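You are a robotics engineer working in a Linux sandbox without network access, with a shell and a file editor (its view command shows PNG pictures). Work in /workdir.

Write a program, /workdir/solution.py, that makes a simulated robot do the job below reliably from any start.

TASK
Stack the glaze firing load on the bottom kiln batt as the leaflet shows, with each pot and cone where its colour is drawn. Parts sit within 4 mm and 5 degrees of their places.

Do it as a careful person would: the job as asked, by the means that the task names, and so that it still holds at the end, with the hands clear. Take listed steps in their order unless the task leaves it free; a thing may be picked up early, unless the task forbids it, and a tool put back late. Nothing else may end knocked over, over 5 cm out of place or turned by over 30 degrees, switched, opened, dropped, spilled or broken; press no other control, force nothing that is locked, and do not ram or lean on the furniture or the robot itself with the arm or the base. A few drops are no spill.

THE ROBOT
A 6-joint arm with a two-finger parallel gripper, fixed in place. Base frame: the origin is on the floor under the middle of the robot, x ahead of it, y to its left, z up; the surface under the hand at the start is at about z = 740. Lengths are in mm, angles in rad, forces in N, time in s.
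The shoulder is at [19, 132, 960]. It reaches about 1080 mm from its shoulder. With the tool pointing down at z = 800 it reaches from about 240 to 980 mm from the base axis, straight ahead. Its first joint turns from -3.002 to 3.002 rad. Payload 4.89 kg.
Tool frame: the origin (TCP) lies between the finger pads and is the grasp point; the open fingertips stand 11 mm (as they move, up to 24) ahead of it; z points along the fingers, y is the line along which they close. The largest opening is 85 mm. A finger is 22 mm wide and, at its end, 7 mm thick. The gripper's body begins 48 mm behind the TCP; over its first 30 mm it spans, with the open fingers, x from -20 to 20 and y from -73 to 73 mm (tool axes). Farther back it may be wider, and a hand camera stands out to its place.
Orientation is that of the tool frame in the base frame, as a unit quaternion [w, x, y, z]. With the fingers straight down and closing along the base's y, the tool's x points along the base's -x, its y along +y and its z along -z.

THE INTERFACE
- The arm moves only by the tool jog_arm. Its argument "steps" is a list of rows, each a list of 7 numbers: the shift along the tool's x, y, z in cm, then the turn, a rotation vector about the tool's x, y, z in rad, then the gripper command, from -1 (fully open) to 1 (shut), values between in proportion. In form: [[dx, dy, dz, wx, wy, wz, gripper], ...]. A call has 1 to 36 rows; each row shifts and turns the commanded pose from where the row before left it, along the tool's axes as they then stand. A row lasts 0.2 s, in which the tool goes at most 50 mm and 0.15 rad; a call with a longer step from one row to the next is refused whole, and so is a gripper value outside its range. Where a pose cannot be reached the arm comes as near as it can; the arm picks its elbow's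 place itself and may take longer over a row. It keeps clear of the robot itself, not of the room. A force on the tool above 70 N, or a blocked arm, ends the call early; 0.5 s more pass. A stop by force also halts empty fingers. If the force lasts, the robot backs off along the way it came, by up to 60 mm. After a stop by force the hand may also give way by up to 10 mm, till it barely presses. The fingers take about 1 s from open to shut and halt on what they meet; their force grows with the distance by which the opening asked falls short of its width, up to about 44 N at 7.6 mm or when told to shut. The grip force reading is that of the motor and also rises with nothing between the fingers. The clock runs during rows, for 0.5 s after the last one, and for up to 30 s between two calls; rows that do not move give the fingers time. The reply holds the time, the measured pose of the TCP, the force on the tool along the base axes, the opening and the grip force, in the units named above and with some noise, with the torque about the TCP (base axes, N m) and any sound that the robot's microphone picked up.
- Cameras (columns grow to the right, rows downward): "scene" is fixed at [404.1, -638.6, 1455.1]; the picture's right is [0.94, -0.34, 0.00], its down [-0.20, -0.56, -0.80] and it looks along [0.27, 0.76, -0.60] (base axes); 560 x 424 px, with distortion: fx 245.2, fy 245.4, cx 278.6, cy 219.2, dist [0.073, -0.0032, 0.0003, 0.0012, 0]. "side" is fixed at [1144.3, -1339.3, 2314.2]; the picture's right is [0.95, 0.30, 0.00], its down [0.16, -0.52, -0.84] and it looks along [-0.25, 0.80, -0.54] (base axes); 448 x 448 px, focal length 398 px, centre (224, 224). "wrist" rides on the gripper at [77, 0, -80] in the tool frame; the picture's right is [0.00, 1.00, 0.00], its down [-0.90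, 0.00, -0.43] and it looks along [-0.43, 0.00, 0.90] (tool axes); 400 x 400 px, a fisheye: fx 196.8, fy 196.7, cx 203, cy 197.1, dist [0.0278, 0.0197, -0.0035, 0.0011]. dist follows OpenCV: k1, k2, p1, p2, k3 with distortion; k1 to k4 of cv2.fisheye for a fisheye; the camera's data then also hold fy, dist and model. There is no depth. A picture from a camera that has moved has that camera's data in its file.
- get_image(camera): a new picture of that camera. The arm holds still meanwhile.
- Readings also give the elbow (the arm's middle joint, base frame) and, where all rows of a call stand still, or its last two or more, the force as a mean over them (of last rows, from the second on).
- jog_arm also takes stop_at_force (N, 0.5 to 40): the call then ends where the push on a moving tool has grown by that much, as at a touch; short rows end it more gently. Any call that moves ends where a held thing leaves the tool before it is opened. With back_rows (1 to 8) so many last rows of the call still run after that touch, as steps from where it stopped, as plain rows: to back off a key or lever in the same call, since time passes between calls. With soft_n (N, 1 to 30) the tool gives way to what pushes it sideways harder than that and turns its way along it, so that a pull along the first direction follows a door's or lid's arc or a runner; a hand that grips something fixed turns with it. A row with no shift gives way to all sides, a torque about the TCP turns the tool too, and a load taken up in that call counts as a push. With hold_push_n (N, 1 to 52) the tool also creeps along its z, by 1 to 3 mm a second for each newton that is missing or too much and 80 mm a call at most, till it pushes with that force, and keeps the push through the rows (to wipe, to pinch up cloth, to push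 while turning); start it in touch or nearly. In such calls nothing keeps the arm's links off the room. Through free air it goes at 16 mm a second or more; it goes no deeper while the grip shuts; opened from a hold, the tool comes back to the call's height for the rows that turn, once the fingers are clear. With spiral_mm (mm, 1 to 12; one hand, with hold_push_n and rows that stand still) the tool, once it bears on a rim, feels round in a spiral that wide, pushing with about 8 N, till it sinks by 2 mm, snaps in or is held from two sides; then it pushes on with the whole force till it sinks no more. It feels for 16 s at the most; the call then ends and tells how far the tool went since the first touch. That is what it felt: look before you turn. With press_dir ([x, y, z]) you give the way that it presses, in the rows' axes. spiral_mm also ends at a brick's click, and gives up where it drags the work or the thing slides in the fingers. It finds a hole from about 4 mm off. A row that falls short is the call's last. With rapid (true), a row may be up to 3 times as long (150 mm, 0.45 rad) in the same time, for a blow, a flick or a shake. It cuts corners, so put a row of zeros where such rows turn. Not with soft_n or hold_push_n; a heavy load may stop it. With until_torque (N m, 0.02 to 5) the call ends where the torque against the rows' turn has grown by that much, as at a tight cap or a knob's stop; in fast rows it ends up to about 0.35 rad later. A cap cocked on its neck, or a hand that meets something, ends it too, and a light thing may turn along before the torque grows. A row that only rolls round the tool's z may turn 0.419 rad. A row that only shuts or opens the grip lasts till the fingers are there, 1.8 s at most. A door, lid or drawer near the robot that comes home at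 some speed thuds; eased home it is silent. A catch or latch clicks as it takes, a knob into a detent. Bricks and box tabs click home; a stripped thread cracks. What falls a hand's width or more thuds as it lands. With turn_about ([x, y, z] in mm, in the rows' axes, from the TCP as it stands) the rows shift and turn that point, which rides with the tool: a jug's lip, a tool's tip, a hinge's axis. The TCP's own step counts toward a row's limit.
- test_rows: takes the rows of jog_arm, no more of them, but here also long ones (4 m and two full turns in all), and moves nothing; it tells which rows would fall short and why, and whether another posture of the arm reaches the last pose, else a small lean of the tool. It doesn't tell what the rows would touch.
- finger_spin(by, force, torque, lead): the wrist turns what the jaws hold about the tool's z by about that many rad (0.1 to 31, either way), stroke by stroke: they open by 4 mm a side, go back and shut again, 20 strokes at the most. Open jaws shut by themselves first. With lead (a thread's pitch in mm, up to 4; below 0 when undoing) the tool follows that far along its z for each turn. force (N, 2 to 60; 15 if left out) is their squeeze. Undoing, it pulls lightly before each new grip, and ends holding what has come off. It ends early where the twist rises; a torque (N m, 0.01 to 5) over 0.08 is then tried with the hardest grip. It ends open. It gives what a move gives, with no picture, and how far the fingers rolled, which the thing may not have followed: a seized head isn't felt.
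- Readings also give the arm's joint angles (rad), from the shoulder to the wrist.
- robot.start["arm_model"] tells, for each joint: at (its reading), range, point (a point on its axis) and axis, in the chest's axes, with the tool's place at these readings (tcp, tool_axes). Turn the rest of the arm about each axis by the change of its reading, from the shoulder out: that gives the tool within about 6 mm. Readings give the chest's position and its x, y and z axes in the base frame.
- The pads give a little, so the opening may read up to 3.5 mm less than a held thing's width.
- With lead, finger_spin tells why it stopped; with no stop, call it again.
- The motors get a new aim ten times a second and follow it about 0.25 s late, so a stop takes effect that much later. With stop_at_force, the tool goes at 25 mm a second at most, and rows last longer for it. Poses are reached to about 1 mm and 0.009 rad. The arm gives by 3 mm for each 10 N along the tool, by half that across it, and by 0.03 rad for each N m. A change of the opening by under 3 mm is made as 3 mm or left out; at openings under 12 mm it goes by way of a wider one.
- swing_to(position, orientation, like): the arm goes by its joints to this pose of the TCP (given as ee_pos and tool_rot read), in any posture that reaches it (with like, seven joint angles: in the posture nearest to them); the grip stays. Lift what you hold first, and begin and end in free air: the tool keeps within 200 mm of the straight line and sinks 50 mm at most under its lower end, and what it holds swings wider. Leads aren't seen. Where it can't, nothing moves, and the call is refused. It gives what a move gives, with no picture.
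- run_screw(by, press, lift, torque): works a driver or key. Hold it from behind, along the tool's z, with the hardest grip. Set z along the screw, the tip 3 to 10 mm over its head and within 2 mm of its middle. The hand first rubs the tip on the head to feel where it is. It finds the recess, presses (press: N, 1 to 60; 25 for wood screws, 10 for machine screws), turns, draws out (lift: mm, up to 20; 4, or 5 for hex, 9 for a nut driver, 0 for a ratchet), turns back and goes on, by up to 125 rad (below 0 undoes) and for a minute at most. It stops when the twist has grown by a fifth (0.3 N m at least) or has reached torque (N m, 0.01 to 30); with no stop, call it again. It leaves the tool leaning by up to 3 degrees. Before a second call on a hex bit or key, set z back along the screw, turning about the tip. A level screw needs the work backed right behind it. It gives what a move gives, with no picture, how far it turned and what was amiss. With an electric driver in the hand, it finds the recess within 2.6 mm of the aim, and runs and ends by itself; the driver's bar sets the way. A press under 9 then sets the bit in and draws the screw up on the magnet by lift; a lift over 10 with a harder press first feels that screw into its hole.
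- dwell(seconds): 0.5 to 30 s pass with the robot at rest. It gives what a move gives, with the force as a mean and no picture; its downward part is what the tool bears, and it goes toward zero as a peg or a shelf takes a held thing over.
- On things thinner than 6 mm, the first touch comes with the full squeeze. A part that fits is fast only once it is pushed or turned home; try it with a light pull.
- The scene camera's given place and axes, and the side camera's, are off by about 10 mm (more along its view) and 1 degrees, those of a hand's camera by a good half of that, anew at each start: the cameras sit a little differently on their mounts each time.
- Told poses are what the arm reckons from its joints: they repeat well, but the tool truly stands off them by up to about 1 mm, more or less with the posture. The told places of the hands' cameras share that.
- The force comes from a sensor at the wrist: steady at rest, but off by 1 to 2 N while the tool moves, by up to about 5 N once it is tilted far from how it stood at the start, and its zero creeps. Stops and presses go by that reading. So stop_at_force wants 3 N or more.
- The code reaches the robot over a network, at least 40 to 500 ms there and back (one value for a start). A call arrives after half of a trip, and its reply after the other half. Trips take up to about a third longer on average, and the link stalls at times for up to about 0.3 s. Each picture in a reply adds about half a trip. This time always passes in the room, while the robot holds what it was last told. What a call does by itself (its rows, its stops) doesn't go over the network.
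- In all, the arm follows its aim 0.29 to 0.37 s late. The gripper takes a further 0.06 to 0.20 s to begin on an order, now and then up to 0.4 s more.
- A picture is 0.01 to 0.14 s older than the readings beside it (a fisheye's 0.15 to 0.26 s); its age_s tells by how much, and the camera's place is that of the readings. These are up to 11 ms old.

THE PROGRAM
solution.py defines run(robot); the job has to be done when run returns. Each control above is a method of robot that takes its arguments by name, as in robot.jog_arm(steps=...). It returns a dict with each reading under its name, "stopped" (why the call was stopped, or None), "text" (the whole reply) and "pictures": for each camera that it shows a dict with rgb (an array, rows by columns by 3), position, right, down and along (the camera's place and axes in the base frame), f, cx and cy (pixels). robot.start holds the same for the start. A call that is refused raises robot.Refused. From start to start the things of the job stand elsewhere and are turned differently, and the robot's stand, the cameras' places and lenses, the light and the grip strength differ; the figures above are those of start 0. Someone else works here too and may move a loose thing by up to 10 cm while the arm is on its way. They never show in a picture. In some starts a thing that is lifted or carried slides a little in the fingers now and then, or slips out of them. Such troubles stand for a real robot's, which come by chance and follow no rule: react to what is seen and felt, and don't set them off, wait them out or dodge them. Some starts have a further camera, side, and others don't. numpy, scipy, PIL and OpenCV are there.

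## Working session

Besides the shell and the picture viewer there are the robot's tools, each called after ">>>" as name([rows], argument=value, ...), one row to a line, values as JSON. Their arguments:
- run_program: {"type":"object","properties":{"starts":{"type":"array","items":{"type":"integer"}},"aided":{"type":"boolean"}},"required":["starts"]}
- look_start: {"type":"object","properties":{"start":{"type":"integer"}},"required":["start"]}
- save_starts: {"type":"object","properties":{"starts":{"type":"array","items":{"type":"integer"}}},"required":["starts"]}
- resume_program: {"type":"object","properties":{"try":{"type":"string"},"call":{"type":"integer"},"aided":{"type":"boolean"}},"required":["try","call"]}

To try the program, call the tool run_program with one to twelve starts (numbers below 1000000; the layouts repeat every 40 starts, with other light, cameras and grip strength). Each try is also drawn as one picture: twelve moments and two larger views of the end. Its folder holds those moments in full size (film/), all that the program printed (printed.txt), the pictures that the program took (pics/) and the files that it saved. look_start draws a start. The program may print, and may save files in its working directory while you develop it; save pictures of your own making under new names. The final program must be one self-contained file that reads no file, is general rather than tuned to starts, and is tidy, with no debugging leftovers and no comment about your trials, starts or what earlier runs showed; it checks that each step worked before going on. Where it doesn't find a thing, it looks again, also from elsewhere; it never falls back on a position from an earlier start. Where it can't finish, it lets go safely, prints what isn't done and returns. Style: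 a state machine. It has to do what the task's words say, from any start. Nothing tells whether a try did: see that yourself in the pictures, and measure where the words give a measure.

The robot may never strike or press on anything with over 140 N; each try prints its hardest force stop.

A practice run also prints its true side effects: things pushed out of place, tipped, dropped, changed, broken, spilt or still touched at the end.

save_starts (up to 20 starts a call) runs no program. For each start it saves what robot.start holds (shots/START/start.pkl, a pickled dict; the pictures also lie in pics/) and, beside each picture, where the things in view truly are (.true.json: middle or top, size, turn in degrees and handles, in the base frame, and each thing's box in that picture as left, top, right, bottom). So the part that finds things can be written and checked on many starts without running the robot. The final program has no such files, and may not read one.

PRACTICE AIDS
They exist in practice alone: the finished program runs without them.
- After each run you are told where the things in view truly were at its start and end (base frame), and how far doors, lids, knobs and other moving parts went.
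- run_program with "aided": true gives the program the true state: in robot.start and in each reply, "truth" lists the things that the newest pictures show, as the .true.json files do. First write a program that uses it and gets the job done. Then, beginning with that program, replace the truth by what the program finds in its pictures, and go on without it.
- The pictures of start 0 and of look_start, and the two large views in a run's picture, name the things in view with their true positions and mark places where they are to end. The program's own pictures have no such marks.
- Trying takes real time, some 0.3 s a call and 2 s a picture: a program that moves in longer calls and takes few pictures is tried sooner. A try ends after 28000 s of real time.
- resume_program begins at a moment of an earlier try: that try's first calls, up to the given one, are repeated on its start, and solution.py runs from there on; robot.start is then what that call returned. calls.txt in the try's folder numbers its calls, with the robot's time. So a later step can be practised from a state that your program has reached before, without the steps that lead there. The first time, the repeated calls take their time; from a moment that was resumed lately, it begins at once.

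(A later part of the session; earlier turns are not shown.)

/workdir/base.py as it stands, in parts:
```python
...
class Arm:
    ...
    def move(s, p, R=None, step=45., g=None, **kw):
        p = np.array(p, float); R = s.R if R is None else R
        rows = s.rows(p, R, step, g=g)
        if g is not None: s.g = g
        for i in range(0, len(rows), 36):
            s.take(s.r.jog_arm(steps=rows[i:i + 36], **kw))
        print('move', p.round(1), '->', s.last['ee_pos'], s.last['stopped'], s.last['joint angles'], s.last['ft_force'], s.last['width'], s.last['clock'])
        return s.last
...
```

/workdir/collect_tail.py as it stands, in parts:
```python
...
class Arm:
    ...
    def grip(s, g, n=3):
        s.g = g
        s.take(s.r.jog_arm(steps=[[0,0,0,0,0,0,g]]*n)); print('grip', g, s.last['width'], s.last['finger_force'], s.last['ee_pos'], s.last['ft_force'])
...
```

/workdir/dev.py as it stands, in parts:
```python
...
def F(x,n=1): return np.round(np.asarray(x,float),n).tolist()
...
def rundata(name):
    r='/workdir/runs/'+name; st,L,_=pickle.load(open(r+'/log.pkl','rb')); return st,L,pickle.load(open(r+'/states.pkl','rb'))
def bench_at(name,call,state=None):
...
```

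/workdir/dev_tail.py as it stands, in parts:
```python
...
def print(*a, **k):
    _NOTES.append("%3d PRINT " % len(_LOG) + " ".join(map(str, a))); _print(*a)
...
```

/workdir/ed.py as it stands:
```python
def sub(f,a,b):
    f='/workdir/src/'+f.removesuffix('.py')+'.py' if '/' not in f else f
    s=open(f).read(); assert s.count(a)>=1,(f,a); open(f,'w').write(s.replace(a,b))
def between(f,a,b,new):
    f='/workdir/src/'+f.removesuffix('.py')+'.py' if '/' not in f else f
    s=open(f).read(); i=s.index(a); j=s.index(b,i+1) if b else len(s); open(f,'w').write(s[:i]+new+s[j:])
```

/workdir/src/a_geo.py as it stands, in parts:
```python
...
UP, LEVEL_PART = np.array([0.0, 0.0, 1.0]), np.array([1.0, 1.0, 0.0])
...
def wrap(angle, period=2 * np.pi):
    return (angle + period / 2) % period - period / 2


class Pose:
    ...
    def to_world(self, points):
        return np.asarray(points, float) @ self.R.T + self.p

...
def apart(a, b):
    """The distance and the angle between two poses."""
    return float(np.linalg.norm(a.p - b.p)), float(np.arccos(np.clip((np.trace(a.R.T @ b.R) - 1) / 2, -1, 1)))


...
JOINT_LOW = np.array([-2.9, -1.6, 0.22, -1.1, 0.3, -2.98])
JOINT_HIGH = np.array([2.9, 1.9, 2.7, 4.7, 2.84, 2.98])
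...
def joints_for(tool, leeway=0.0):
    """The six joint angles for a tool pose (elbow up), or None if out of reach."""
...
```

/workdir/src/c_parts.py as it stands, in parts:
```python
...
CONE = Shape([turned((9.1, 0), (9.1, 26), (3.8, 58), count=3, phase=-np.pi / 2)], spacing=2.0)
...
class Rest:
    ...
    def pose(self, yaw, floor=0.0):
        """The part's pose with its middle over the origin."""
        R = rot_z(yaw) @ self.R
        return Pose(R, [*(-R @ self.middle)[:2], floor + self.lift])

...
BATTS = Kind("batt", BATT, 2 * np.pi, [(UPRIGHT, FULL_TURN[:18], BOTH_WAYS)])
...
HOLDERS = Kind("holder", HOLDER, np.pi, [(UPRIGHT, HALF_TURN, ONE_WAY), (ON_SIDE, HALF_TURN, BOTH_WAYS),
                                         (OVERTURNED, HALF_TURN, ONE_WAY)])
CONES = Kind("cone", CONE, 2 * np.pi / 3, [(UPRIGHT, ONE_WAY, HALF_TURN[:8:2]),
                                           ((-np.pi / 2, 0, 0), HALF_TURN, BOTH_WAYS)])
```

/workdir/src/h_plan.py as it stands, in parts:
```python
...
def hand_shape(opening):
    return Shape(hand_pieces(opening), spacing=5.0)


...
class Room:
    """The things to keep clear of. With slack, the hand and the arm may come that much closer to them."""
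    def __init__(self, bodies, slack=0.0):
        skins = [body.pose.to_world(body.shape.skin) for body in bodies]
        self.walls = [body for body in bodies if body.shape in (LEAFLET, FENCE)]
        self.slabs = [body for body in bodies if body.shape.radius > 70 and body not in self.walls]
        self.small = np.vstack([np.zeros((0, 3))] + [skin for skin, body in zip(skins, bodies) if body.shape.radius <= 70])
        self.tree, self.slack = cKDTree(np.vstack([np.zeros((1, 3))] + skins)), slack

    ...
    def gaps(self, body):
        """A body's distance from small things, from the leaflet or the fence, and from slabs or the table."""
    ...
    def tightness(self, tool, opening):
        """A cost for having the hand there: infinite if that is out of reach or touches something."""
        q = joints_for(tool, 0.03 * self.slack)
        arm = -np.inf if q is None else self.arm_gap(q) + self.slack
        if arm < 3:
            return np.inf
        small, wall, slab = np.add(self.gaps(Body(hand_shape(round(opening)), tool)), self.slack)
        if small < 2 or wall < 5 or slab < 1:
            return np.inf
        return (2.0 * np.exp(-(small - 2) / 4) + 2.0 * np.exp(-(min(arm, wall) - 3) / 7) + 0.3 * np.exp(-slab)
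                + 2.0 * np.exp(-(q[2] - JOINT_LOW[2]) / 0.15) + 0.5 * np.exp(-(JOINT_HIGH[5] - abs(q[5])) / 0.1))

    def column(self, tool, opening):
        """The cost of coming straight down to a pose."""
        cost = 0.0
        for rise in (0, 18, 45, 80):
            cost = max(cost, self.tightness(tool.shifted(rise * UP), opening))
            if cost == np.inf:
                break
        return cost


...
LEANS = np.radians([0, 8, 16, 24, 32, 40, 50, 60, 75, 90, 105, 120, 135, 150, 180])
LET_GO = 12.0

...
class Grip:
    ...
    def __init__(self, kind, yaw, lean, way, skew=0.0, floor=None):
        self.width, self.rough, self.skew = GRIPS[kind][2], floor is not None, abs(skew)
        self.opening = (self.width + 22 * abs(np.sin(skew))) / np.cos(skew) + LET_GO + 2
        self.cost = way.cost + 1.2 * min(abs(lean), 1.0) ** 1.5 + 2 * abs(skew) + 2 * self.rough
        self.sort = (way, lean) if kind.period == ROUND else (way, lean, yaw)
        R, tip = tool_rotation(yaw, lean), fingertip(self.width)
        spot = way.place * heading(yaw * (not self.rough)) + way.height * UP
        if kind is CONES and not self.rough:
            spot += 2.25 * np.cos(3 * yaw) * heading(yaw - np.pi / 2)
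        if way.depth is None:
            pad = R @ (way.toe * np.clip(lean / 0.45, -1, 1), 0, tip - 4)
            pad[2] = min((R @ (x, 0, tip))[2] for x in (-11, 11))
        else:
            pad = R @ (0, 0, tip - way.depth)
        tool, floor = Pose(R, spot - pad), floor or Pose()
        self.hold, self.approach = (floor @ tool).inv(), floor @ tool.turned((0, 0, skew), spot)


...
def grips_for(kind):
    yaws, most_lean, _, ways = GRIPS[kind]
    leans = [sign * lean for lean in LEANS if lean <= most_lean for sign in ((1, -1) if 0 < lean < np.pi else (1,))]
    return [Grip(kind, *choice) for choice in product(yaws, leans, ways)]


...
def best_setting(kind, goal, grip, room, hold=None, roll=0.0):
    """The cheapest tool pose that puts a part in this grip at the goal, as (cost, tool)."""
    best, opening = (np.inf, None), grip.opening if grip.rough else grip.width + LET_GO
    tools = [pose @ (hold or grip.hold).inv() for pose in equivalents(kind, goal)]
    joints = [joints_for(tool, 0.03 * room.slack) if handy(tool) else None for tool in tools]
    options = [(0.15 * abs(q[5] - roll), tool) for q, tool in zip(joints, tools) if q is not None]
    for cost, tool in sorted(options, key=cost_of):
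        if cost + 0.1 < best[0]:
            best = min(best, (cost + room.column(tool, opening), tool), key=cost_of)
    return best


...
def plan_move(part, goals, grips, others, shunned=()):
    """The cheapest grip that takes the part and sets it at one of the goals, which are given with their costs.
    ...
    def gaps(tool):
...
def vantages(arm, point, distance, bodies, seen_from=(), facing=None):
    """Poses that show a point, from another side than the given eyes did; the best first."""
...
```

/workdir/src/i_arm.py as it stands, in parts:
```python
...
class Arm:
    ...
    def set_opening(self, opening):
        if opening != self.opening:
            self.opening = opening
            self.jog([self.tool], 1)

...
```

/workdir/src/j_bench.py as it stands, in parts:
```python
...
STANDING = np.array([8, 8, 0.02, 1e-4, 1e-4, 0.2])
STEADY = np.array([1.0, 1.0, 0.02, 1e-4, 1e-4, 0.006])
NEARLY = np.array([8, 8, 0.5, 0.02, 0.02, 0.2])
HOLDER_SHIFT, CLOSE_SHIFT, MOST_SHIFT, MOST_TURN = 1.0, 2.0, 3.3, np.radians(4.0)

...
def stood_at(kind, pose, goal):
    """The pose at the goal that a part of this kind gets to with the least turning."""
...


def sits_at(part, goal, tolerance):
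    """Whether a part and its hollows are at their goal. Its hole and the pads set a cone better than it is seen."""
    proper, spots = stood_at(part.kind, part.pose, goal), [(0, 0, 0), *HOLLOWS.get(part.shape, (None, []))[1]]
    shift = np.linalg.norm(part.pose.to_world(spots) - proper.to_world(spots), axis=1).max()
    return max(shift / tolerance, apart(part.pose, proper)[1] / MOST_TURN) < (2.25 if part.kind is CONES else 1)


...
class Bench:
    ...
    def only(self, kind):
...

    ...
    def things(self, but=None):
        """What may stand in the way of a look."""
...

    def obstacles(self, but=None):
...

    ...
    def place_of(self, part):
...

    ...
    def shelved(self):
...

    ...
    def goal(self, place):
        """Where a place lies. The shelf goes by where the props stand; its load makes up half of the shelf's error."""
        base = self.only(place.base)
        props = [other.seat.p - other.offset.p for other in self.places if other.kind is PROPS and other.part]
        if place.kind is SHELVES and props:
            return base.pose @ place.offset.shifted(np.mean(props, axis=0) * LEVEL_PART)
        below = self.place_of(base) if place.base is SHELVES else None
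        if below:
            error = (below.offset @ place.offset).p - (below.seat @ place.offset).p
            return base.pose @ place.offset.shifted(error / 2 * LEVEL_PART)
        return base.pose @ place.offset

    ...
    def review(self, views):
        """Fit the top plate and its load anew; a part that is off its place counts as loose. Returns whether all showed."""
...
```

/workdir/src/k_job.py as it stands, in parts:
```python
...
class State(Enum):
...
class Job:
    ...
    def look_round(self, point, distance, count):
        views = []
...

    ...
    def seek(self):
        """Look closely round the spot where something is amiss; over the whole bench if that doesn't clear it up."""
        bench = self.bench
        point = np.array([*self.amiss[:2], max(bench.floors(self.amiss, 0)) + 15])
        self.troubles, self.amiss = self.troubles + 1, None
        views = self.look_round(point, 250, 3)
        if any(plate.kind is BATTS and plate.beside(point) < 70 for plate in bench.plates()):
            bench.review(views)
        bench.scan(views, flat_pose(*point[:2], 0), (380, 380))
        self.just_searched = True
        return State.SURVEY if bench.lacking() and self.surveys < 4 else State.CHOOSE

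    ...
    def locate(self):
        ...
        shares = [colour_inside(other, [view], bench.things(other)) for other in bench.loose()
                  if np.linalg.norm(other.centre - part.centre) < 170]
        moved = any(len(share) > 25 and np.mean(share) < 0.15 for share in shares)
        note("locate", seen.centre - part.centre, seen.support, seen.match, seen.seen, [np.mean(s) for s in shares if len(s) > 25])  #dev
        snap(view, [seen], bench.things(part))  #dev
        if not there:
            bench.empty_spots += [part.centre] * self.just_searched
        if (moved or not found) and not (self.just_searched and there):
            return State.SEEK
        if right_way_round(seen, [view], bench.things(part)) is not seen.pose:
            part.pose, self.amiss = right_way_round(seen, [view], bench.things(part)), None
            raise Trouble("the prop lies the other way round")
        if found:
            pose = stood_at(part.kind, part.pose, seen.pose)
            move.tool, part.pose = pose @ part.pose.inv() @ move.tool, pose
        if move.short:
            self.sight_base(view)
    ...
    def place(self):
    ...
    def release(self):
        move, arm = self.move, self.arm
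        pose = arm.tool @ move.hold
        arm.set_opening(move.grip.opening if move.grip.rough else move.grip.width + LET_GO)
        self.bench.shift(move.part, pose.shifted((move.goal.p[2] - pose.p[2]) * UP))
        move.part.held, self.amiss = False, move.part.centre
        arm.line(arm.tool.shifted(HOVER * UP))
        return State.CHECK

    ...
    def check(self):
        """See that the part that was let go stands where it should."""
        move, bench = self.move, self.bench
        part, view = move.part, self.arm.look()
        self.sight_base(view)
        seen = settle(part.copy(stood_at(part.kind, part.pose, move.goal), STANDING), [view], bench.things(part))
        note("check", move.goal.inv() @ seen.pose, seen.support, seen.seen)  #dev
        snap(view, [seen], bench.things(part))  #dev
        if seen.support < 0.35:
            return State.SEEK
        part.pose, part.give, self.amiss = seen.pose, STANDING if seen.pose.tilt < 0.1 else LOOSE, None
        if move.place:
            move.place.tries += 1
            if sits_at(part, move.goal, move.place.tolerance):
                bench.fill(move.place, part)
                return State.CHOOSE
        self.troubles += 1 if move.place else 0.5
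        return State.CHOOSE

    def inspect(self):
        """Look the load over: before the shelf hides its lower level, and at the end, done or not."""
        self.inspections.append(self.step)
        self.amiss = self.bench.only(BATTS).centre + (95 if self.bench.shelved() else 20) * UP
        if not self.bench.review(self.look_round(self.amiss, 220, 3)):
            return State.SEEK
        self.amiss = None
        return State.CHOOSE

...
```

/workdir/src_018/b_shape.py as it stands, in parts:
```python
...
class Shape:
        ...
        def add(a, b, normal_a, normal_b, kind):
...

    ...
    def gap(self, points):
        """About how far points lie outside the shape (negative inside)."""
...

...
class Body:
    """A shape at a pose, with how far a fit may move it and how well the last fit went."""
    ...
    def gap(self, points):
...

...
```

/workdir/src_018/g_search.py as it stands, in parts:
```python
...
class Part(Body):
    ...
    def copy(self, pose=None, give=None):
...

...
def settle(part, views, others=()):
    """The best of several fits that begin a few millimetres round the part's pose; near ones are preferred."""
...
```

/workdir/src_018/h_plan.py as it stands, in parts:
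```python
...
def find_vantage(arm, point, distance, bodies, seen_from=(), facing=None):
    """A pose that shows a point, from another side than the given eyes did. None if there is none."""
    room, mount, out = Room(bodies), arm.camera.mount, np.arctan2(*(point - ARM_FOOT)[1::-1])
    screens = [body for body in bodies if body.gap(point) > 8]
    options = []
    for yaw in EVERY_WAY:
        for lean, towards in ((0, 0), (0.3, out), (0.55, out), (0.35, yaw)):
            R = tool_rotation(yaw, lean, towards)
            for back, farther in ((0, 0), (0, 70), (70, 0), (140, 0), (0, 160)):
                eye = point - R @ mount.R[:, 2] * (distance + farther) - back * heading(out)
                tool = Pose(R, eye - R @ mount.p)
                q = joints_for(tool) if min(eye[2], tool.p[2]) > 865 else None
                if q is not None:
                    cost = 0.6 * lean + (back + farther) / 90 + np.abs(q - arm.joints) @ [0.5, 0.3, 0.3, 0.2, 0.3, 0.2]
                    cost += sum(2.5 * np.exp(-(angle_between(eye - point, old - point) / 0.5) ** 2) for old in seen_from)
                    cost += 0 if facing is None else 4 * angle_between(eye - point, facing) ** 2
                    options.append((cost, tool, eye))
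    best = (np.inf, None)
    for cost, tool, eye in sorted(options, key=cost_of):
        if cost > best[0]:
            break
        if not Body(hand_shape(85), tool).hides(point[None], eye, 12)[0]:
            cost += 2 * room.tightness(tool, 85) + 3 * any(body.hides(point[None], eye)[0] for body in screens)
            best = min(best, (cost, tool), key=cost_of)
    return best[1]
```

```bash
cd /workdir && export OMP_NUM_THREADS=1 OPENBLAS_NUM_THREADS=1 && cp -r src src_019 && cat > e1.py <<'E'
from ed import *
sub('h_plan','''        self.tree, self.slack = cKDTree''','''        self.cones = [body for body in bodies if body.shape is CONE]
        self.tree, self.slack = cKDTree''')
between('h_plan','''        small, wall, slab = np.add''','''    def column''','''        hand = Body(hand_shape(round(opening)), tool)
        small, wall, slab = np.add(self.gaps(hand), self.slack)
        if small < 2 or wall < 5 or slab < 1:
            return np.inf
        cone = min([40.0] + [hand.gap(cone.pose.to_world(CONE.frame)).min() for cone in self.cones
                             if np.linalg.norm(cone.centre - tool.p) < 90])
        return (2.0 * np.exp(-(small - 2) / 4) + 3.0 * np.exp(-(cone - 2) / 2.5) + 0.3 * np.exp(-slab)
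                + 2.0 * np.exp(-(min(arm, wall) - 3) / 7) + 2.0 * np.exp(-(q[2] - JOINT_LOW[2]) / 0.15)
                + 0.5 * np.exp(-(JOINT_HIGH[5] - abs(q[5])) / 0.1))

''')
sub('h_plan','''        self.cost = way.cost +''','''        self.let_go = self.opening if self.rough else self.width + (CONE_LET_GO if kind is CONES else LET_GO)
        self.cost = way.cost +''')
sub('h_plan','LET_GO = 12.0','LET_GO, CONE_LET_GO = 12.0, 7.5')
sub('h_plan','''    best, opening = (np.inf, None), grip.opening if grip.rough else grip.width + LET_GO
''','''    best = (np.inf, None)
''')
sub('h_plan','room.column(tool, opening), tool), key=cost_of)','room.column(tool, grip.let_go), tool), key=cost_of)')
sub('k_job','arm.set_opening(move.grip.opening if move.grip.rough else move.grip.width + LET_GO)','arm.set_opening(move.grip.let_go)')
sub('j_bench','np.radians(4.0)','np.radians(4.5)')
sub('j_bench','''Its hole and the pads set a cone better than it is seen."""''','''Its hole places a cone better than it is seen."""''')
sub('j_bench','''    return max(shift / tolerance, apart(part.pose, proper)[1] / MOST_TURN) < (2.25 if part.kind is CONES else 1)''',
'''    return shift < tolerance * (2.25 if part.kind is CONES else 1) and apart(part.pose, proper)[1] < MOST_TURN''')
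sub('j_bench','NEARLY =','UNTURNED = np.array([8, 8, 0.02, 1e-4, 1e-4, 0.008])\nNEARLY =')
sub('j_bench',"its load makes up half of the shelf's error.","its load makes up most of the shelf's error.")
sub('j_bench','error / 2 * LEVEL_PART','0.8 * error * LEVEL_PART')
sub('k_job','''        """See that the part that was let go stands where it should."""''','''        """See that the part that was let go stands where it should. A cone's turn is left to the inspection."""''')
sub('k_job','''        seen = settle(part.copy(stood_at(part.kind, part.pose, move.goal), STANDING), [view], bench.things(part))
''','''        give = UNTURNED if part.kind is CONES and move.place else STANDING
        seen = settle(part.copy(stood_at(part.kind, part.pose, move.goal), give), [view], bench.things(part))
''')
between('k_job','''        self.inspections.append(self.step)''','''            return State.SEEK''','''        bench = self.bench
        self.inspections.append(self.step)
        self.amiss = bench.only(BATTS).centre + (95 if bench.shelved() else 20) * UP
        views = self.look_round(self.amiss, 220, 3)
        if any(place.part for place in bench.places if place.kind is CONES):
            views += self.look_round(bench.only(HOLDERS).centre + 25 * UP, 135, 3)
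        if not bench.review(views):
''')
E
python e1.py && python build.py && grep -n "^def settle" -A22 src/g_search.py && cat > t.py <<'E'
from dev import *
from types import SimpleNamespace as NS
for name,call in (('019_start1055',277),('019_start1055',293),('019_start1043',300),('019_start1069',280),('019_start1042',275)):
    B=bench_at(name,call,'LOCATE'); p=B.mine; pl=B.places[B.D['move']['place']]; t0=time.time()
    cost,g,t,goal=plan_move(p,[(0.0,B.goal(pl))],grips_for(CONES),B.obstacles(p)); t0=time.time()-t0
    _,t2=best_setting(CONES,goal,g,Room(B.obstacles(p),2.0),g.hold,joints_for(t)[5]); y=goal.R.T@t2.R[:,1]
    sk=np.vstack([q.pose.to_world(q.shape.skin) for q in B.parts if q is not p and q.kind is CONES and B.place_of(q)])
    print(name,p.colour,round(cost,2),'h',g.sort[0].height,'lean',round(np.degrees(g.sort[1])),'dir',round(abs(wrap(np.degrees(np.arctan2(y[1],y[0])),180))),'gap',F([Body(hand_shape(op),t2).gap(sk).min() for op in (14,21)]),'q2',F(joints_for(t2)[2],2),round(t0,1),'s')
    B=bench_at(name,999); o=rundata(name)[1][-3][2]; arm=NS(camera=B.cam,joints=np.delete(o['joint angles'],2)); pt=B.only(HOLDERS).centre+25*UP; eyes=[]
    for k in range(3):
        tool=next(vantages(arm,pt,135,B.obstacles(),eyes)); eye=(tool@B.cam.mount).p; eyes.append(eye); arm.joints=joints_for(tool)
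        print('    eye',F(eye-pt,0),'tool',F(tool.p-pt,0),'gaps',F(Room(B.obstacles()).gaps(Body(hand_shape(85),tool))))
E
python t.py
```

```text
2454 lines
161:def settle(part, views, others=()):
162-    """The best of several fits that begin a few millimetres round the part's pose; near ones are preferred."""
163-    tries = [refine(part, views, others), refine(part, views, others, part.give, (5, 3))]
164-    tries += [refine(part.copy(part.pose.shifted(shift)), views, others) for shift in ring(3.0, 0, count=5)]
165-    return max(tries, key=lambda one: one.support * np.exp(-(np.linalg.norm(one.centre - part.centre) / 12) ** 2))
166-
167-
168-def polish(part, views, others=()):
169-    """The best of several fits for a part that may also be tilted."""
170-    tries = [refine(part, views, others, give) for give in (None, LEVEL, LOOSE)]
171-    start = max(tries[:2], key=lambda one: one.score)
172-    for lean in 0.25 * np.array([(1, 0, 0), (-1, 0, 0), (0, 1, 0), (0, -1, 0)]):
173-        tries.append(refine(part.copy(start.pose.turned(lean, start.centre)), views, others))
174-    return max(tries, key=lambda one: one.score)
175-
176-
177-def right_way_round(part, views, others):
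178-    """The part's pose; a lying prop's is turned end for end if its white spigot shows at the other end."""
179-
180-    def spigot_shows(pose):
181-        spigot, stem = (Body(shape, pose, colour="white") for shape in (SPIGOT, STEM))
182-        return np.subtract(colour_inside(spigot, views, [stem, *others]), 0.6).sum()
183-
019_start1055 grey 3.92 h 15.0 lean 24 dir 30 gap [7.3, 5.7] q2 1.04 2.1 s
    eye [-49.0, -59.0, 111.0] tool [-7.0, 16.0, 42.0] gaps [22.7, 40.0, 40.0]
    eye [-65.0, 49.0, 108.0] tool [-4.0, -16.0, 42.0] gaps [24.8, 40.0, 40.0]
    eye [19.0, 43.0, 199.0] tool [-21.0, 6.0, 104.0] gaps [40.0, 40.0, 40.0]
019_start1055 red 4.38 h 15.0 lean 24 dir 30 gap [6.0, 4.5] q2 0.97 1.6 s
    eye [-49.0, -59.0, 111.0] tool [-7.0, 16.0, 42.0] gaps [22.7, 40.0, 40.0]
    eye [-65.0, 49.0, 108.0] tool [-4.0, -16.0, 42.0] gaps [24.8, 40.0, 40.0]
    eye [19.0, 43.0, 199.0] tool [-21.0, 6.0, 104.0] gaps [40.0, 40.0, 40.0]
019_start1043 grey 2.79 h 15.0 lean 0 dir 90 gap [11.6, 11.6] q2 1.2 2.9 s
    eye [15.0, -55.0, 122.0] tool [-9.0, 17.0, 45.0] gaps [24.7, 40.0, 40.0]
    eye [-15.0, 55.0, 122.0] tool [9.0, -17.0, 45.0] gaps [26.7, 40.0, 40.0]
    eye [-99.0, 32.0, 87.0] tool [-9.0, -14.0, 46.0] gaps [17.3, 40.0, 40.0]
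019_start1069 red 3.03 h 15.0 lean 16 dir 90 gap [12.1, 12.1] q2 1.54 1.4 s
    eye [50.0, 30.0, 122.0] tool [-22.0, -12.0, 38.0] gaps [15.1, 40.0, 40.0]
    eye [-51.0, 28.0, 122.0] tool [21.0, -13.0, 38.0] gaps [22.2, 40.0, 40.0]
    eye [-83.0, -50.0, 94.0] tool [10.0, 5.0, 44.0] gaps [18.0, 40.0, 40.0]
019_start1042 red 4.42 h 19.0 lean -40 dir 90 gap [9.6, 9.6] q2 1.42 0.6 s
    eye [42.0, -41.0, 122.0] tool [-12.0, 22.0, 38.0] gaps [23.9, 40.0, 40.0]
    eye [-42.0, 41.0, 122.0] tool [12.0, -22.0, 38.0] gaps [23.4, 40.0, 40.0]
    eye [-1.0, 97.0, 94.0] tool [-6.0, -10.0, 44.0] gaps [23.4, 40.0, 40.0]
```

```bash
cd /workdir && sed -i 's/centre + 25 \* UP, 135, 3)/centre + 25 * UP, 150, 3)/' src/k_job.py && python build.py && df -h /workdir | tail -1
```

```text
2454 lines
/dev/vda        252G  8.7G   73G  11% /
```

>>> run_program(starts=[1095,1083,1088,1106,1085,1089,1093,1101], aided=true)

```text
start 1095: the program ran to its end; ended at 839 s after 305 calls; force stops 0; side effects: none; picture: runs/020_start1095/film.png
truly, at the start (base frame, mm): bottom kiln batt middle [910.0, 40.0, 750.0], turned 98.0 degrees; kiln prop middle [738.0, -328.0, 785.0], turned 40.0 degrees; round setter middle [990.0, -335.0, 754.0], turned -31.0 degrees; kiln prop middle [539.0, -202.0, 776.0], turned -115.0 degrees; round setter middle [1003.0, -226.0, 754.0], turned 136.0 degrees; kiln prop middle [706.0, -25.0, 776.0], turned 61.0 degrees; round setter middle [878.0, -146.0, 754.0], turned -151.0 degrees; blue thumb pot middle [899.0, -230.0, 771.0], turned -112.0 degrees; yellow thumb pot middle [960.0, -144.0, 771.0], turned 72.0 degrees; teal thumb pot middle [884.0, -333.0, 771.0], turned -151.0 degrees; pink thumb pot middle [798.0, -219.0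, 771.0], turned -44.0 degrees; green thumb pot middle [777.0, -126.0, 771.0], turned 161.0 degrees; perforated shelf middle [777.0, 309.0, 773.0], turned 94.0 degrees; cone holder middle [1001.0, 314.0, 757.0], turned 79.0 degrees; red firing cone middle [890.0, 376.0, 779.0], turned 94.0 degrees; white firing cone middle [898.0, 257.0, 779.0], turned 94.0 degrees
truly, at the end (base frame, mm): bottom kiln batt middle [910.0, 40.0, 750.0], turned 98.0 degrees; kiln prop middle [979.0, -39.0, 788.0], turned 62.0 degrees; round setter middle [944.0, 44.0, 757.0], turned 3.0 degrees; kiln prop middle [954.0, 135.0, 788.0], turned -142.0 degrees; round setter middle [869.0, 95.0, 757.0], turned -170.0 degrees; kiln prop middle [852.0, 31.0, 788.0], turned 49.0 degrees; round setter middle [887.0, -24.0, 757.0], turned -149.0 degrees; blue thumb pot middle [887.0, -23.0, 779.0], turned -98.0 degrees; yellow thumb pot middle [945.0, 45.0, 779.0], turned 78.0 degrees; teal thumb pot middle [869.0, 94.0, 779.0], turned -124.0 degrees; pink thumb pot middle [884.0, -30.0, 848.0], turned -34.0 degrees; green thumb pot middle [866.0, 100.0, 848.0], turned 174.0 degrees; perforated shelf middle [910.0, 40.0, 822.0], turned 98.0 degrees; cone holder middle [956.0, 48.0, 834.0], turned -82.0 degrees; red firing cone middle [960.0, 12.0, 860.0], turned -22.0 degrees; white firing cone middle [957.0, 48.0, 860.0], turned 98.0 degrees
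The load is stacked.
calls 305 real 1617 cpu 125

start 1083: the program ran to its end; ended at 801 s after 308 calls; force stops 0; side effects: none; picture: runs/020_start1083/film.png
truly, at the start (base frame, mm): bottom kiln batt middle [765.0, 110.0, 750.0], turned 93.0 degrees; kiln prop middle [651.0, -277.0, 785.0], turned -123.0 degrees; round setter middle [942.0, -298.0, 754.0], turned 4.0 degrees; kiln prop middle [715.0, -200.0, 785.0], turned 100.0 degrees; round setter middle [896.0, -160.0, 754.0], turned 147.0 degrees; kiln prop middle [675.0, -38.0, 776.0], turned -87.0 degrees; round setter middle [899.0, -52.0, 754.0], turned 78.0 degrees; blue thumb pot middle [818.0, -67.0, 771.0], turned 71.0 degrees; yellow thumb pot middle [737.0, -277.0, 771.0], turned 41.0 degrees; teal thumb pot middle [843.0, -290.0, 771.0], turned -33.0 degrees; pink thumb pot middle [825.0, -180.0, 771.0], turned 90.0 degrees; green thumb pot middle [724.0, -116.0, 771.0], turned 133.0 degrees; perforated shelf middle [705.0, 415.0, 773.0], turned 90.0 degrees; cone holder middle [919.0, 410.0, 757.0], turned -70.0 degrees; red firing cone middle [822.0, 475.0, 779.0], turned 90.0 degrees; white firing cone middle [822.0, 355.0, 779.0], turned 90.0 degrees
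truly, at the end (base frame, mm): bottom kiln batt middle [765.0, 110.0, 750.0], turned 93.0 degrees; kiln prop middle [818.0, 201.0, 788.0], turned -83.0 degrees; round setter middle [729.0, 168.0, 757.0], turned 63.0 degrees; kiln prop middle [827.0, 26.0, 788.0], turned 120.0 degrees; round setter middle [801.0, 112.0, 757.0], turned 160.0 degrees; kiln prop middle [707.0, 107.0, 788.0], turned -75.0 degrees; round setter middle [736.0, 49.0, 757.0], turned 80.0 degrees; blue thumb pot middle [736.0, 48.0, 779.0], turned 82.0 degrees; yellow thumb pot middle [800.0, 113.0, 779.0], turned 73.0 degrees; teal thumb pot middle [730.0, 167.0, 779.0], turned -4.0 degrees; pink thumb pot middle [732.0, 42.0, 848.0], turned 112.0 degrees; green thumb pot middle [725.0, 172.0, 848.0], turned 156.0 degrees; perforated shelf middle [764.0, 110.0, 822.0], turned 93.0 degrees; cone holder middle [811.0, 112.0, 834.0], turned -87.0 degrees; red firing cone middle [815.0, 76.0, 860.0], turned 93.0 degrees; white firing cone middle [813.0, 112.0, 860.0], turned 93.0 degrees
The load is stacked.
calls 308 real 1559 cpu 111

start 1088: the program ran to its end; ended at 860 s after 346 calls; force stops 0; side effects: none; picture: runs/020_start1088/film.png
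truly, at the start (base frame, mm): bottom kiln batt middle [841.0, 116.0, 750.0], turned 3.0 degrees; kiln prop middle [598.0, -283.0, 776.0], turned 40.0 degrees; round setter middle [956.0, -268.0, 754.0], turned 90.0 degrees; kiln prop middle [685.0, -162.0, 785.0], turned 7.0 degrees; round setter middle [956.0, -180.0, 754.0], turned 90.0 degrees; kiln prop middle [682.0, -98.0, 785.0], turned 64.0 degrees; round setter middle [952.0, -52.0, 754.0], turned 18.0 degrees; blue thumb pot middle [870.0, -82.0, 771.0], turned -53.0 degrees; yellow thumb pot middle [794.0, -268.0, 771.0], turned 90.0 degrees; teal thumb pot middle [875.0, -268.0, 771.0], turned 90.0 degrees; pink thumb pot middle [875.0, -180.0, 771.0], turned 90.0 degrees; green thumb pot middle [775.0, -158.0, 771.0], turned 86.0 degrees; perforated shelf middle [769.0, 429.0, 773.0], turned 87.0 degrees; cone holder middle [995.0, 427.0, 757.0], turned -163.0 degrees; red firing cone middle [889.0, 483.0, 779.0], turned 87.0 degrees; white firing cone middle [883.0, 363.0, 779.0], turned 87.0 degrees
truly, at the end (base frame, mm): bottom kiln batt middle [841.0, 116.0, 750.0], turned 3.0 degrees; kiln prop middle [838.0, 174.0, 788.0], turned 81.0 degrees; round setter middle [780.0, 145.0, 757.0], turned 115.0 degrees; kiln prop middle [931.0, 62.0, 788.0], turned 27.0 degrees; round setter middle [899.0, 151.0, 757.0], turned 116.0 degrees; kiln prop middle [756.0, 54.0, 788.0], turned 85.0 degrees; round setter middle [842.0, 80.0, 757.0], turned 20.0 degrees; blue thumb pot middle [779.0, 146.0, 779.0], turned -35.0 degrees; yellow thumb pot middle [842.0, 80.0, 779.0], turned 121.0 degrees; teal thumb pot middle [898.0, 151.0, 779.0], turned 115.0 degrees; pink thumb pot middle [773.0, 148.0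, 848.0], turned 117.0 degrees; green thumb pot middle [905.0, 155.0, 848.0], turned 114.0 degrees; perforated shelf middle [841.0, 117.0, 822.0], turned 3.0 degrees; cone holder middle [843.0, 68.0, 834.0], turned -177.0 degrees; red firing cone middle [808.0, 68.0, 860.0], turned 124.0 degrees; white firing cone middle [844.0, 69.0, 860.0], turned 124.0 degrees
The load is stacked.
calls 346 real 1637 cpu 102

start 1106: the program ran to its end; ended at 779 s after 295 calls; force stops 0; side effects: none; picture: runs/020_start1106/film.png
truly, at the start (base frame, mm): bottom kiln batt middle [870.0, 76.0, 750.0], turned 160.0 degrees; kiln prop middle [551.0, -340.0, 776.0], turned -35.0 degrees; round setter middle [992.0, -332.0, 754.0], turned -77.0 degrees; kiln prop middle [730.0, -226.0, 785.0], turned -170.0 degrees; round setter middle [864.0, -123.0, 754.0], turned -17.0 degrees; kiln prop middle [716.0, -77.0, 776.0], turned 114.0 degrees; round setter middle [965.0, -197.0, 754.0], turned 4.0 degrees; blue thumb pot middle [796.0, -235.0, 771.0], turned 27.0 degrees; yellow thumb pot middle [802.0, -333.0, 771.0], turned 92.0 degrees; teal thumb pot middle [913.0, -316.0, 771.0], turned 44.0 degrees; pink thumb pot middle [880.0, -242.0, 771.0], turned 92.0 degrees; green thumb pot middle [780.0, -161.0, 771.0], turned 119.0 degrees; perforated shelf middle [770.0, 333.0, 773.0], turned 92.0 degrees; cone holder middle [960.0, 425.0, 757.0], turned 106.0 degrees; red firing cone middle [885.0, 398.0, 779.0], turned 92.0 degrees; white firing cone middle [890.0, 278.0, 779.0], turned 92.0 degrees
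truly, at the end (base frame, mm): bottom kiln batt middle [870.0, 76.0, 750.0], turned 160.0 degrees; kiln prop middle [973.0, 102.0, 788.0], turned 3.0 degrees; round setter middle [881.0, 110.0, 757.0], turned 1.0 degrees; kiln prop middle [807.0, 160.0, 788.0], turned -139.0 degrees; round setter middle [916.0, 26.0, 757.0], turned -12.0 degrees; kiln prop middle [851.0, 22.0, 788.0], turned 115.0 degrees; round setter middle [803.0, 66.0, 757.0], turned 16.0 degrees; blue thumb pot middle [916.0, 26.0, 779.0], turned 45.0 degrees; yellow thumb pot middle [882.0, 110.0, 779.0], turned 121.0 degrees; teal thumb pot middle [803.0, 66.0, 779.0], turned 73.0 degrees; pink thumb pot middle [921.0, 20.0, 848.0], turned 112.0 degrees; green thumb pot middle [797.0, 65.0, 848.0], turned 136.0 degrees; perforated shelf middle [871.0, 76.0, 822.0], turned 160.0 degrees; cone holder middle [921.0, 405.0, 757.0], turned 97.0 degrees; red firing cone middle [885.0, 398.0, 779.0], turned 92.0 degrees; white firing cone middle [890.0, 278.0, 779.0], turned 92.0 degrees
choose: there is no grip for step 7: terracotta holder at [0.0, -48.0] on the shelf
choose: there is no grip for step 7: terracotta holder at [0.0, -48.0] on the shelf
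choose: there is no grip for step 7: terracotta holder at [0.0, -48.0] on the shelf
choose: there is no grip for step 7: terracotta holder at [0.0, -48.0] on the shelf
Not done: step 7: terracotta holder at [0.0, -48.0] on the shelf
Not done: step 8: red cone at [-36.0, 0.0] on the holder
Not done: step 8: white cone at [0.0, 0.0] on the holder
Not done: step 8: grey cone at [36.0, 0.0] on the holder
calls 295 real 1516 cpu 139

start 1085: the program ran to its end; ended at 815 s after 342 calls; force stops 0; side effects: none; picture: runs/020_start1085/film.png
truly, at the start (base frame, mm): bottom kiln batt middle [860.0, 144.0, 750.0], turned 171.0 degrees; kiln prop middle [634.0, -293.0, 785.0], turned -172.0 degrees; round setter middle [924.0, -43.0, 751.0], turned -64.0 degrees; kiln prop middle [578.0, -130.0, 753.0], turned -94.0 degrees; round setter middle [729.0, -180.0, 754.0], turned -56.0 degrees; kiln prop middle [615.0, 8.0, 776.0], turned -165.0 degrees; round setter middle [899.0, -148.0, 754.0], turned -20.0 degrees; blue thumb pot middle [824.0, -92.0, 771.0], turned 90.0 degrees; yellow thumb pot middle [743.0, -268.0, 771.0], turned 90.0 degrees; teal thumb pot middle [824.0, -268.0, 771.0], turned 90.0 degrees; pink thumb pot middle [824.0, -180.0, 771.0], turned 90.0 degrees; green thumb pot middle [730.0, -81.0, 771.0], turned -76.0 degrees; perforated shelf middle [715.0, 409.0, 773.0], turned 83.0 degrees; cone holder middle [943.0, 454.0, 757.0], turned -163.0 degrees; red firing cone middle [839.0, 455.0, 779.0], turned 83.0 degrees; white firing cone middle [824.0, 336.0, 779.0], turned 83.0 degrees
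truly, at the end (base frame, mm): bottom kiln batt middle [860.0, 144.0, 750.0], turned 171.0 degrees; kiln prop middle [783.0, 216.0, 788.0], turned -130.0 degrees; round setter middle [915.0, 102.0, 757.0], turned -61.0 degrees; kiln prop middle [957.0, 187.0, 788.0], turned 83.0 degrees; kiln prop middle [852.0, 87.0, 788.0], turned -158.0 degrees; round setter middle [796.0, 121.0, 757.0], turned 3.0 degrees; blue thumb pot middle [915.0, 103.0, 779.0], turned 105.0 degrees; teal thumb pot middle [797.0, 122.0, 779.0], turned 111.0 degrees; pink thumb pot middle [922.0, 99.0, 848.0], turned 116.0 degrees; green thumb pot middle [791.0, 119.0, 848.0], turned -54.0 degrees; perforated shelf middle [862.0, 144.0, 822.0], turned 171.0 degrees; cone holder middle [868.0, 192.0, 834.0], turned 171.0 degrees; red firing cone middle [905.0, 185.0, 860.0], turned 51.0 degrees; white firing cone middle [871.0, 190.0, 860.0], turned 51.0 degrees; grey firing cone middle [831.0, 196.0, 860.0], turned -69.0 degrees; ware board middle [789.0, 400.0, 754.0], turned 83.0 degrees
The load is stacked.
calls 342 real 1613 cpu 113

start 1089: the program ran to its end; ended at 987 s after 361 calls; force stops 0; side effects: none; picture: runs/020_start1089/film.png
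truly, at the start (base frame, mm): bottom kiln batt middle [850.0, 179.0, 750.0], turned 175.0 degrees; kiln prop middle [548.0, -235.0, 776.0], turned 23.0 degrees; round setter middle [942.0, -213.0, 754.0], turned 165.0 degrees; kiln prop middle [603.0, -101.0, 753.0], turned -94.0 degrees; round setter middle [892.0, -127.0, 754.0], turned 3.0 degrees; kiln prop middle [651.0, 124.0, 776.0], turned -172.0 degrees; round setter middle [945.0, 2.0, 754.0], turned 129.0 degrees; blue thumb pot middle [829.0, -14.0, 771.0], turned 142.0 degrees; yellow thumb pot middle [760.0, -228.0, 771.0], turned -164.0 degrees; teal thumb pot middle [835.0, -211.0, 771.0], turned 89.0 degrees; pink thumb pot middle [809.0, -135.0, 771.0], turned 61.0 degrees; green thumb pot middle [758.0, -34.0, 771.0], turned 89.0 degrees; perforated shelf middle [710.0, 434.0, 773.0], turned 95.0 degrees; cone holder middle [928.0, 519.0, 757.0], turned -100.0 degrees; red firing cone middle [822.0, 503.0, 779.0], turned 95.0 degrees; white firing cone middle [832.0, 383.0, 779.0], turned 95.0 degrees
truly, at the end (base frame, mm): bottom kiln batt middle [850.0, 179.0, 750.0], turned 175.0 degrees; kiln prop middle [845.0, 121.0, 788.0], turned 67.0 degrees; round setter middle [854.0, 214.0, 757.0], turned -174.0 degrees; kiln prop middle [943.0, 229.0, 788.0], turned -17.0 degrees; round setter middle [787.0, 152.0, 757.0], turned 20.0 degrees; kiln prop middle [767.0, 244.0, 788.0], turned -161.0 degrees; round setter middle [907.0, 142.0, 757.0], turned 131.0 degrees; blue thumb pot middle [907.0, 141.0, 779.0], turned 158.0 degrees; yellow thumb pot middle [854.0, 214.0, 779.0], turned -127.0 degrees; teal thumb pot middle [788.0, 151.0, 779.0], turned 120.0 degrees; pink thumb pot middle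 [913.0, 136.0, 848.0], turned 88.0 degrees; green thumb pot middle [782.0, 148.0, 848.0], turned 108.0 degrees; perforated shelf middle [851.0, 178.0, 822.0], turned 175.0 degrees; cone holder middle [854.0, 225.0, 834.0], turned 175.0 degrees; red firing cone middle [892.0, 220.0, 860.0], turned 55.0 degrees; white firing cone middle [857.0, 223.0, 860.0], turned 55.0 degrees
The load is stacked.
calls 361 real 1788 cpu 119

start 1093: the program ran to its end; ended at 782 s after 348 calls; force stops 0; side effects: none; picture: runs/020_start1093/film.png
truly, at the start (base frame, mm): bottom kiln batt middle [644.0, 58.0, 750.0], turned -91.0 degrees; kiln prop middle [852.0, 462.0, 753.0], turned -82.0 degrees; round setter middle [541.0, 425.0, 754.0], turned 120.0 degrees; kiln prop middle [880.0, 295.0, 776.0], turned -10.0 degrees; round setter middle [509.0, 316.0, 754.0], turned -4.0 degrees; kiln prop middle [815.0, 15.0, 776.0], turned -4.0 degrees; round setter middle [541.0, 240.0, 754.0], turned -87.0 degrees; blue thumb pot middle [627.0, 330.0, 771.0], turned 64.0 degrees; yellow thumb pot middle [706.0, 224.0, 771.0], turned -102.0 degrees; teal thumb pot middle [612.0, 421.0, 771.0], turned -87.0 degrees; pink thumb pot middle [714.0, 354.0, 771.0], turned 95.0 degrees; green thumb pot middle [627.0, 227.0, 771.0], turned 104.0 degrees; perforated shelf middle [715.0, -214.0, 773.0], turned -88.0 degrees; cone holder middle [498.0, -95.0, 757.0], turned 67.0 degrees; red firing cone middle [600.0, -279.0, 779.0], turned -88.0 degrees; white firing cone middle [595.0, -159.0, 779.0], turned -88.0 degrees
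truly, at the end (base frame, mm): bottom kiln batt middle [644.0, 58.0, 750.0], turned -91.0 degrees; kiln prop middle [583.0, -29.0, 788.0], turned 84.0 degrees; round setter middle [674.0, -3.0, 757.0], turned 80.0 degrees; kiln prop middle [588.0, 146.0, 788.0], turned -19.0 degrees; round setter middle [607.0, 58.0, 757.0], turned -40.0 degrees; kiln prop middle [702.0, 56.0, 788.0], turned -2.0 degrees; round setter middle [676.0, 116.0, 757.0], turned -103.0 degrees; blue thumb pot middle [678.0, 117.0, 779.0], turned 48.0 degrees; yellow thumb pot middle [607.0, 59.0, 779.0], turned -115.0 degrees; teal thumb pot middle [675.0, -3.0, 779.0], turned -123.0 degrees; pink thumb pot middle [681.0, 122.0, 848.0], turned 76.0 degrees; green thumb pot middle [679.0, -10.0, 848.0], turned 86.0 degrees; perforated shelf middle [644.0, 58.0, 822.0], turned -91.0 degrees; cone holder middle [594.0, 58.0, 834.0], turned 89.0 degrees; red firing cone middle [592.0, 94.0, 860.0], turned -93.0 degrees; white firing cone middle [592.0, 58.0, 860.0], turned -90.0 degrees
The load is stacked.
calls 348 real 1556 cpu 113

start 1101: the program ran to its end; ended at 1079 s after 428 calls; force stops 0; side effects: none; picture: runs/020_start1101/film.png
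truly, at the start (base frame, mm): bottom kiln batt middle [806.0, 135.0, 750.0], turned 180.0 degrees; kiln prop middle [558.0, -215.0, 776.0], turned -131.0 degrees; round setter middle [917.0, -244.0, 754.0], turned -127.0 degrees; kiln prop middle [474.0, -96.0, 776.0], turned 156.0 degrees; round setter middle [924.0, -141.0, 754.0], turned -76.0 degrees; kiln prop middle [655.0, 227.0, 776.0], turned -143.0 degrees; round setter middle [809.0, -3.0, 752.0], turned 8.0 degrees; blue thumb pot middle [728.0, -24.0, 771.0], turned -6.0 degrees; yellow thumb pot middle [729.0, -224.0, 771.0], turned 88.0 degrees; teal thumb pot middle [810.0, -226.0, 771.0], turned 88.0 degrees; pink thumb pot middle [842.0, -137.0, 771.0], turned 156.0 degrees; green thumb pot middle [729.0, -144.0, 771.0], turned -126.0 degrees; perforated shelf middle [724.0, 421.0, 773.0], turned 100.0 degrees; cone holder middle [939.0, 509.0, 757.0], turned -76.0 degrees; red firing cone middle [828.0, 501.0, 779.0], turned 100.0 degrees; white firing cone middle [850.0, 383.0, 779.0], turned 100.0 degrees
truly, at the end (base frame, mm): bottom kiln batt middle [806.0, 135.0, 750.0], turned 180.0 degrees; kiln prop middle [895.0, 192.0, 788.0], turned -97.0 degrees; round setter middle [807.0, 170.0, 757.0], turned -92.0 degrees; kiln prop middle [806.0, 77.0, 788.0], turned 167.0 degrees; round setter middle [746.0, 102.0, 757.0], turned -55.0 degrees; kiln prop middle [719.0, 193.0, 788.0], turned -153.0 degrees; round setter middle [866.0, 102.0, 757.0], turned 10.0 degrees; blue thumb pot middle [866.0, 101.0, 779.0], turned 7.0 degrees; yellow thumb pot middle [807.0, 170.0, 779.0], turned 121.0 degrees; teal thumb pot middle [747.0, 102.0, 779.0], turned 108.0 degrees; pink thumb pot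 middle [871.0, 97.0, 848.0], turned 171.0 degrees; green thumb pot middle [740.0, 98.0, 848.0], turned -101.0 degrees; perforated shelf middle [806.0, 134.0, 822.0], turned 180.0 degrees; cone holder middle [806.0, 181.0, 834.0], turned 179.0 degrees; red firing cone middle [843.0, 180.0, 860.0], turned 60.0 degrees; white firing cone middle [808.0, 180.0, 860.0], turned 59.0 degrees
The load is stacked.
calls 428 real 1921 cpu 137
```

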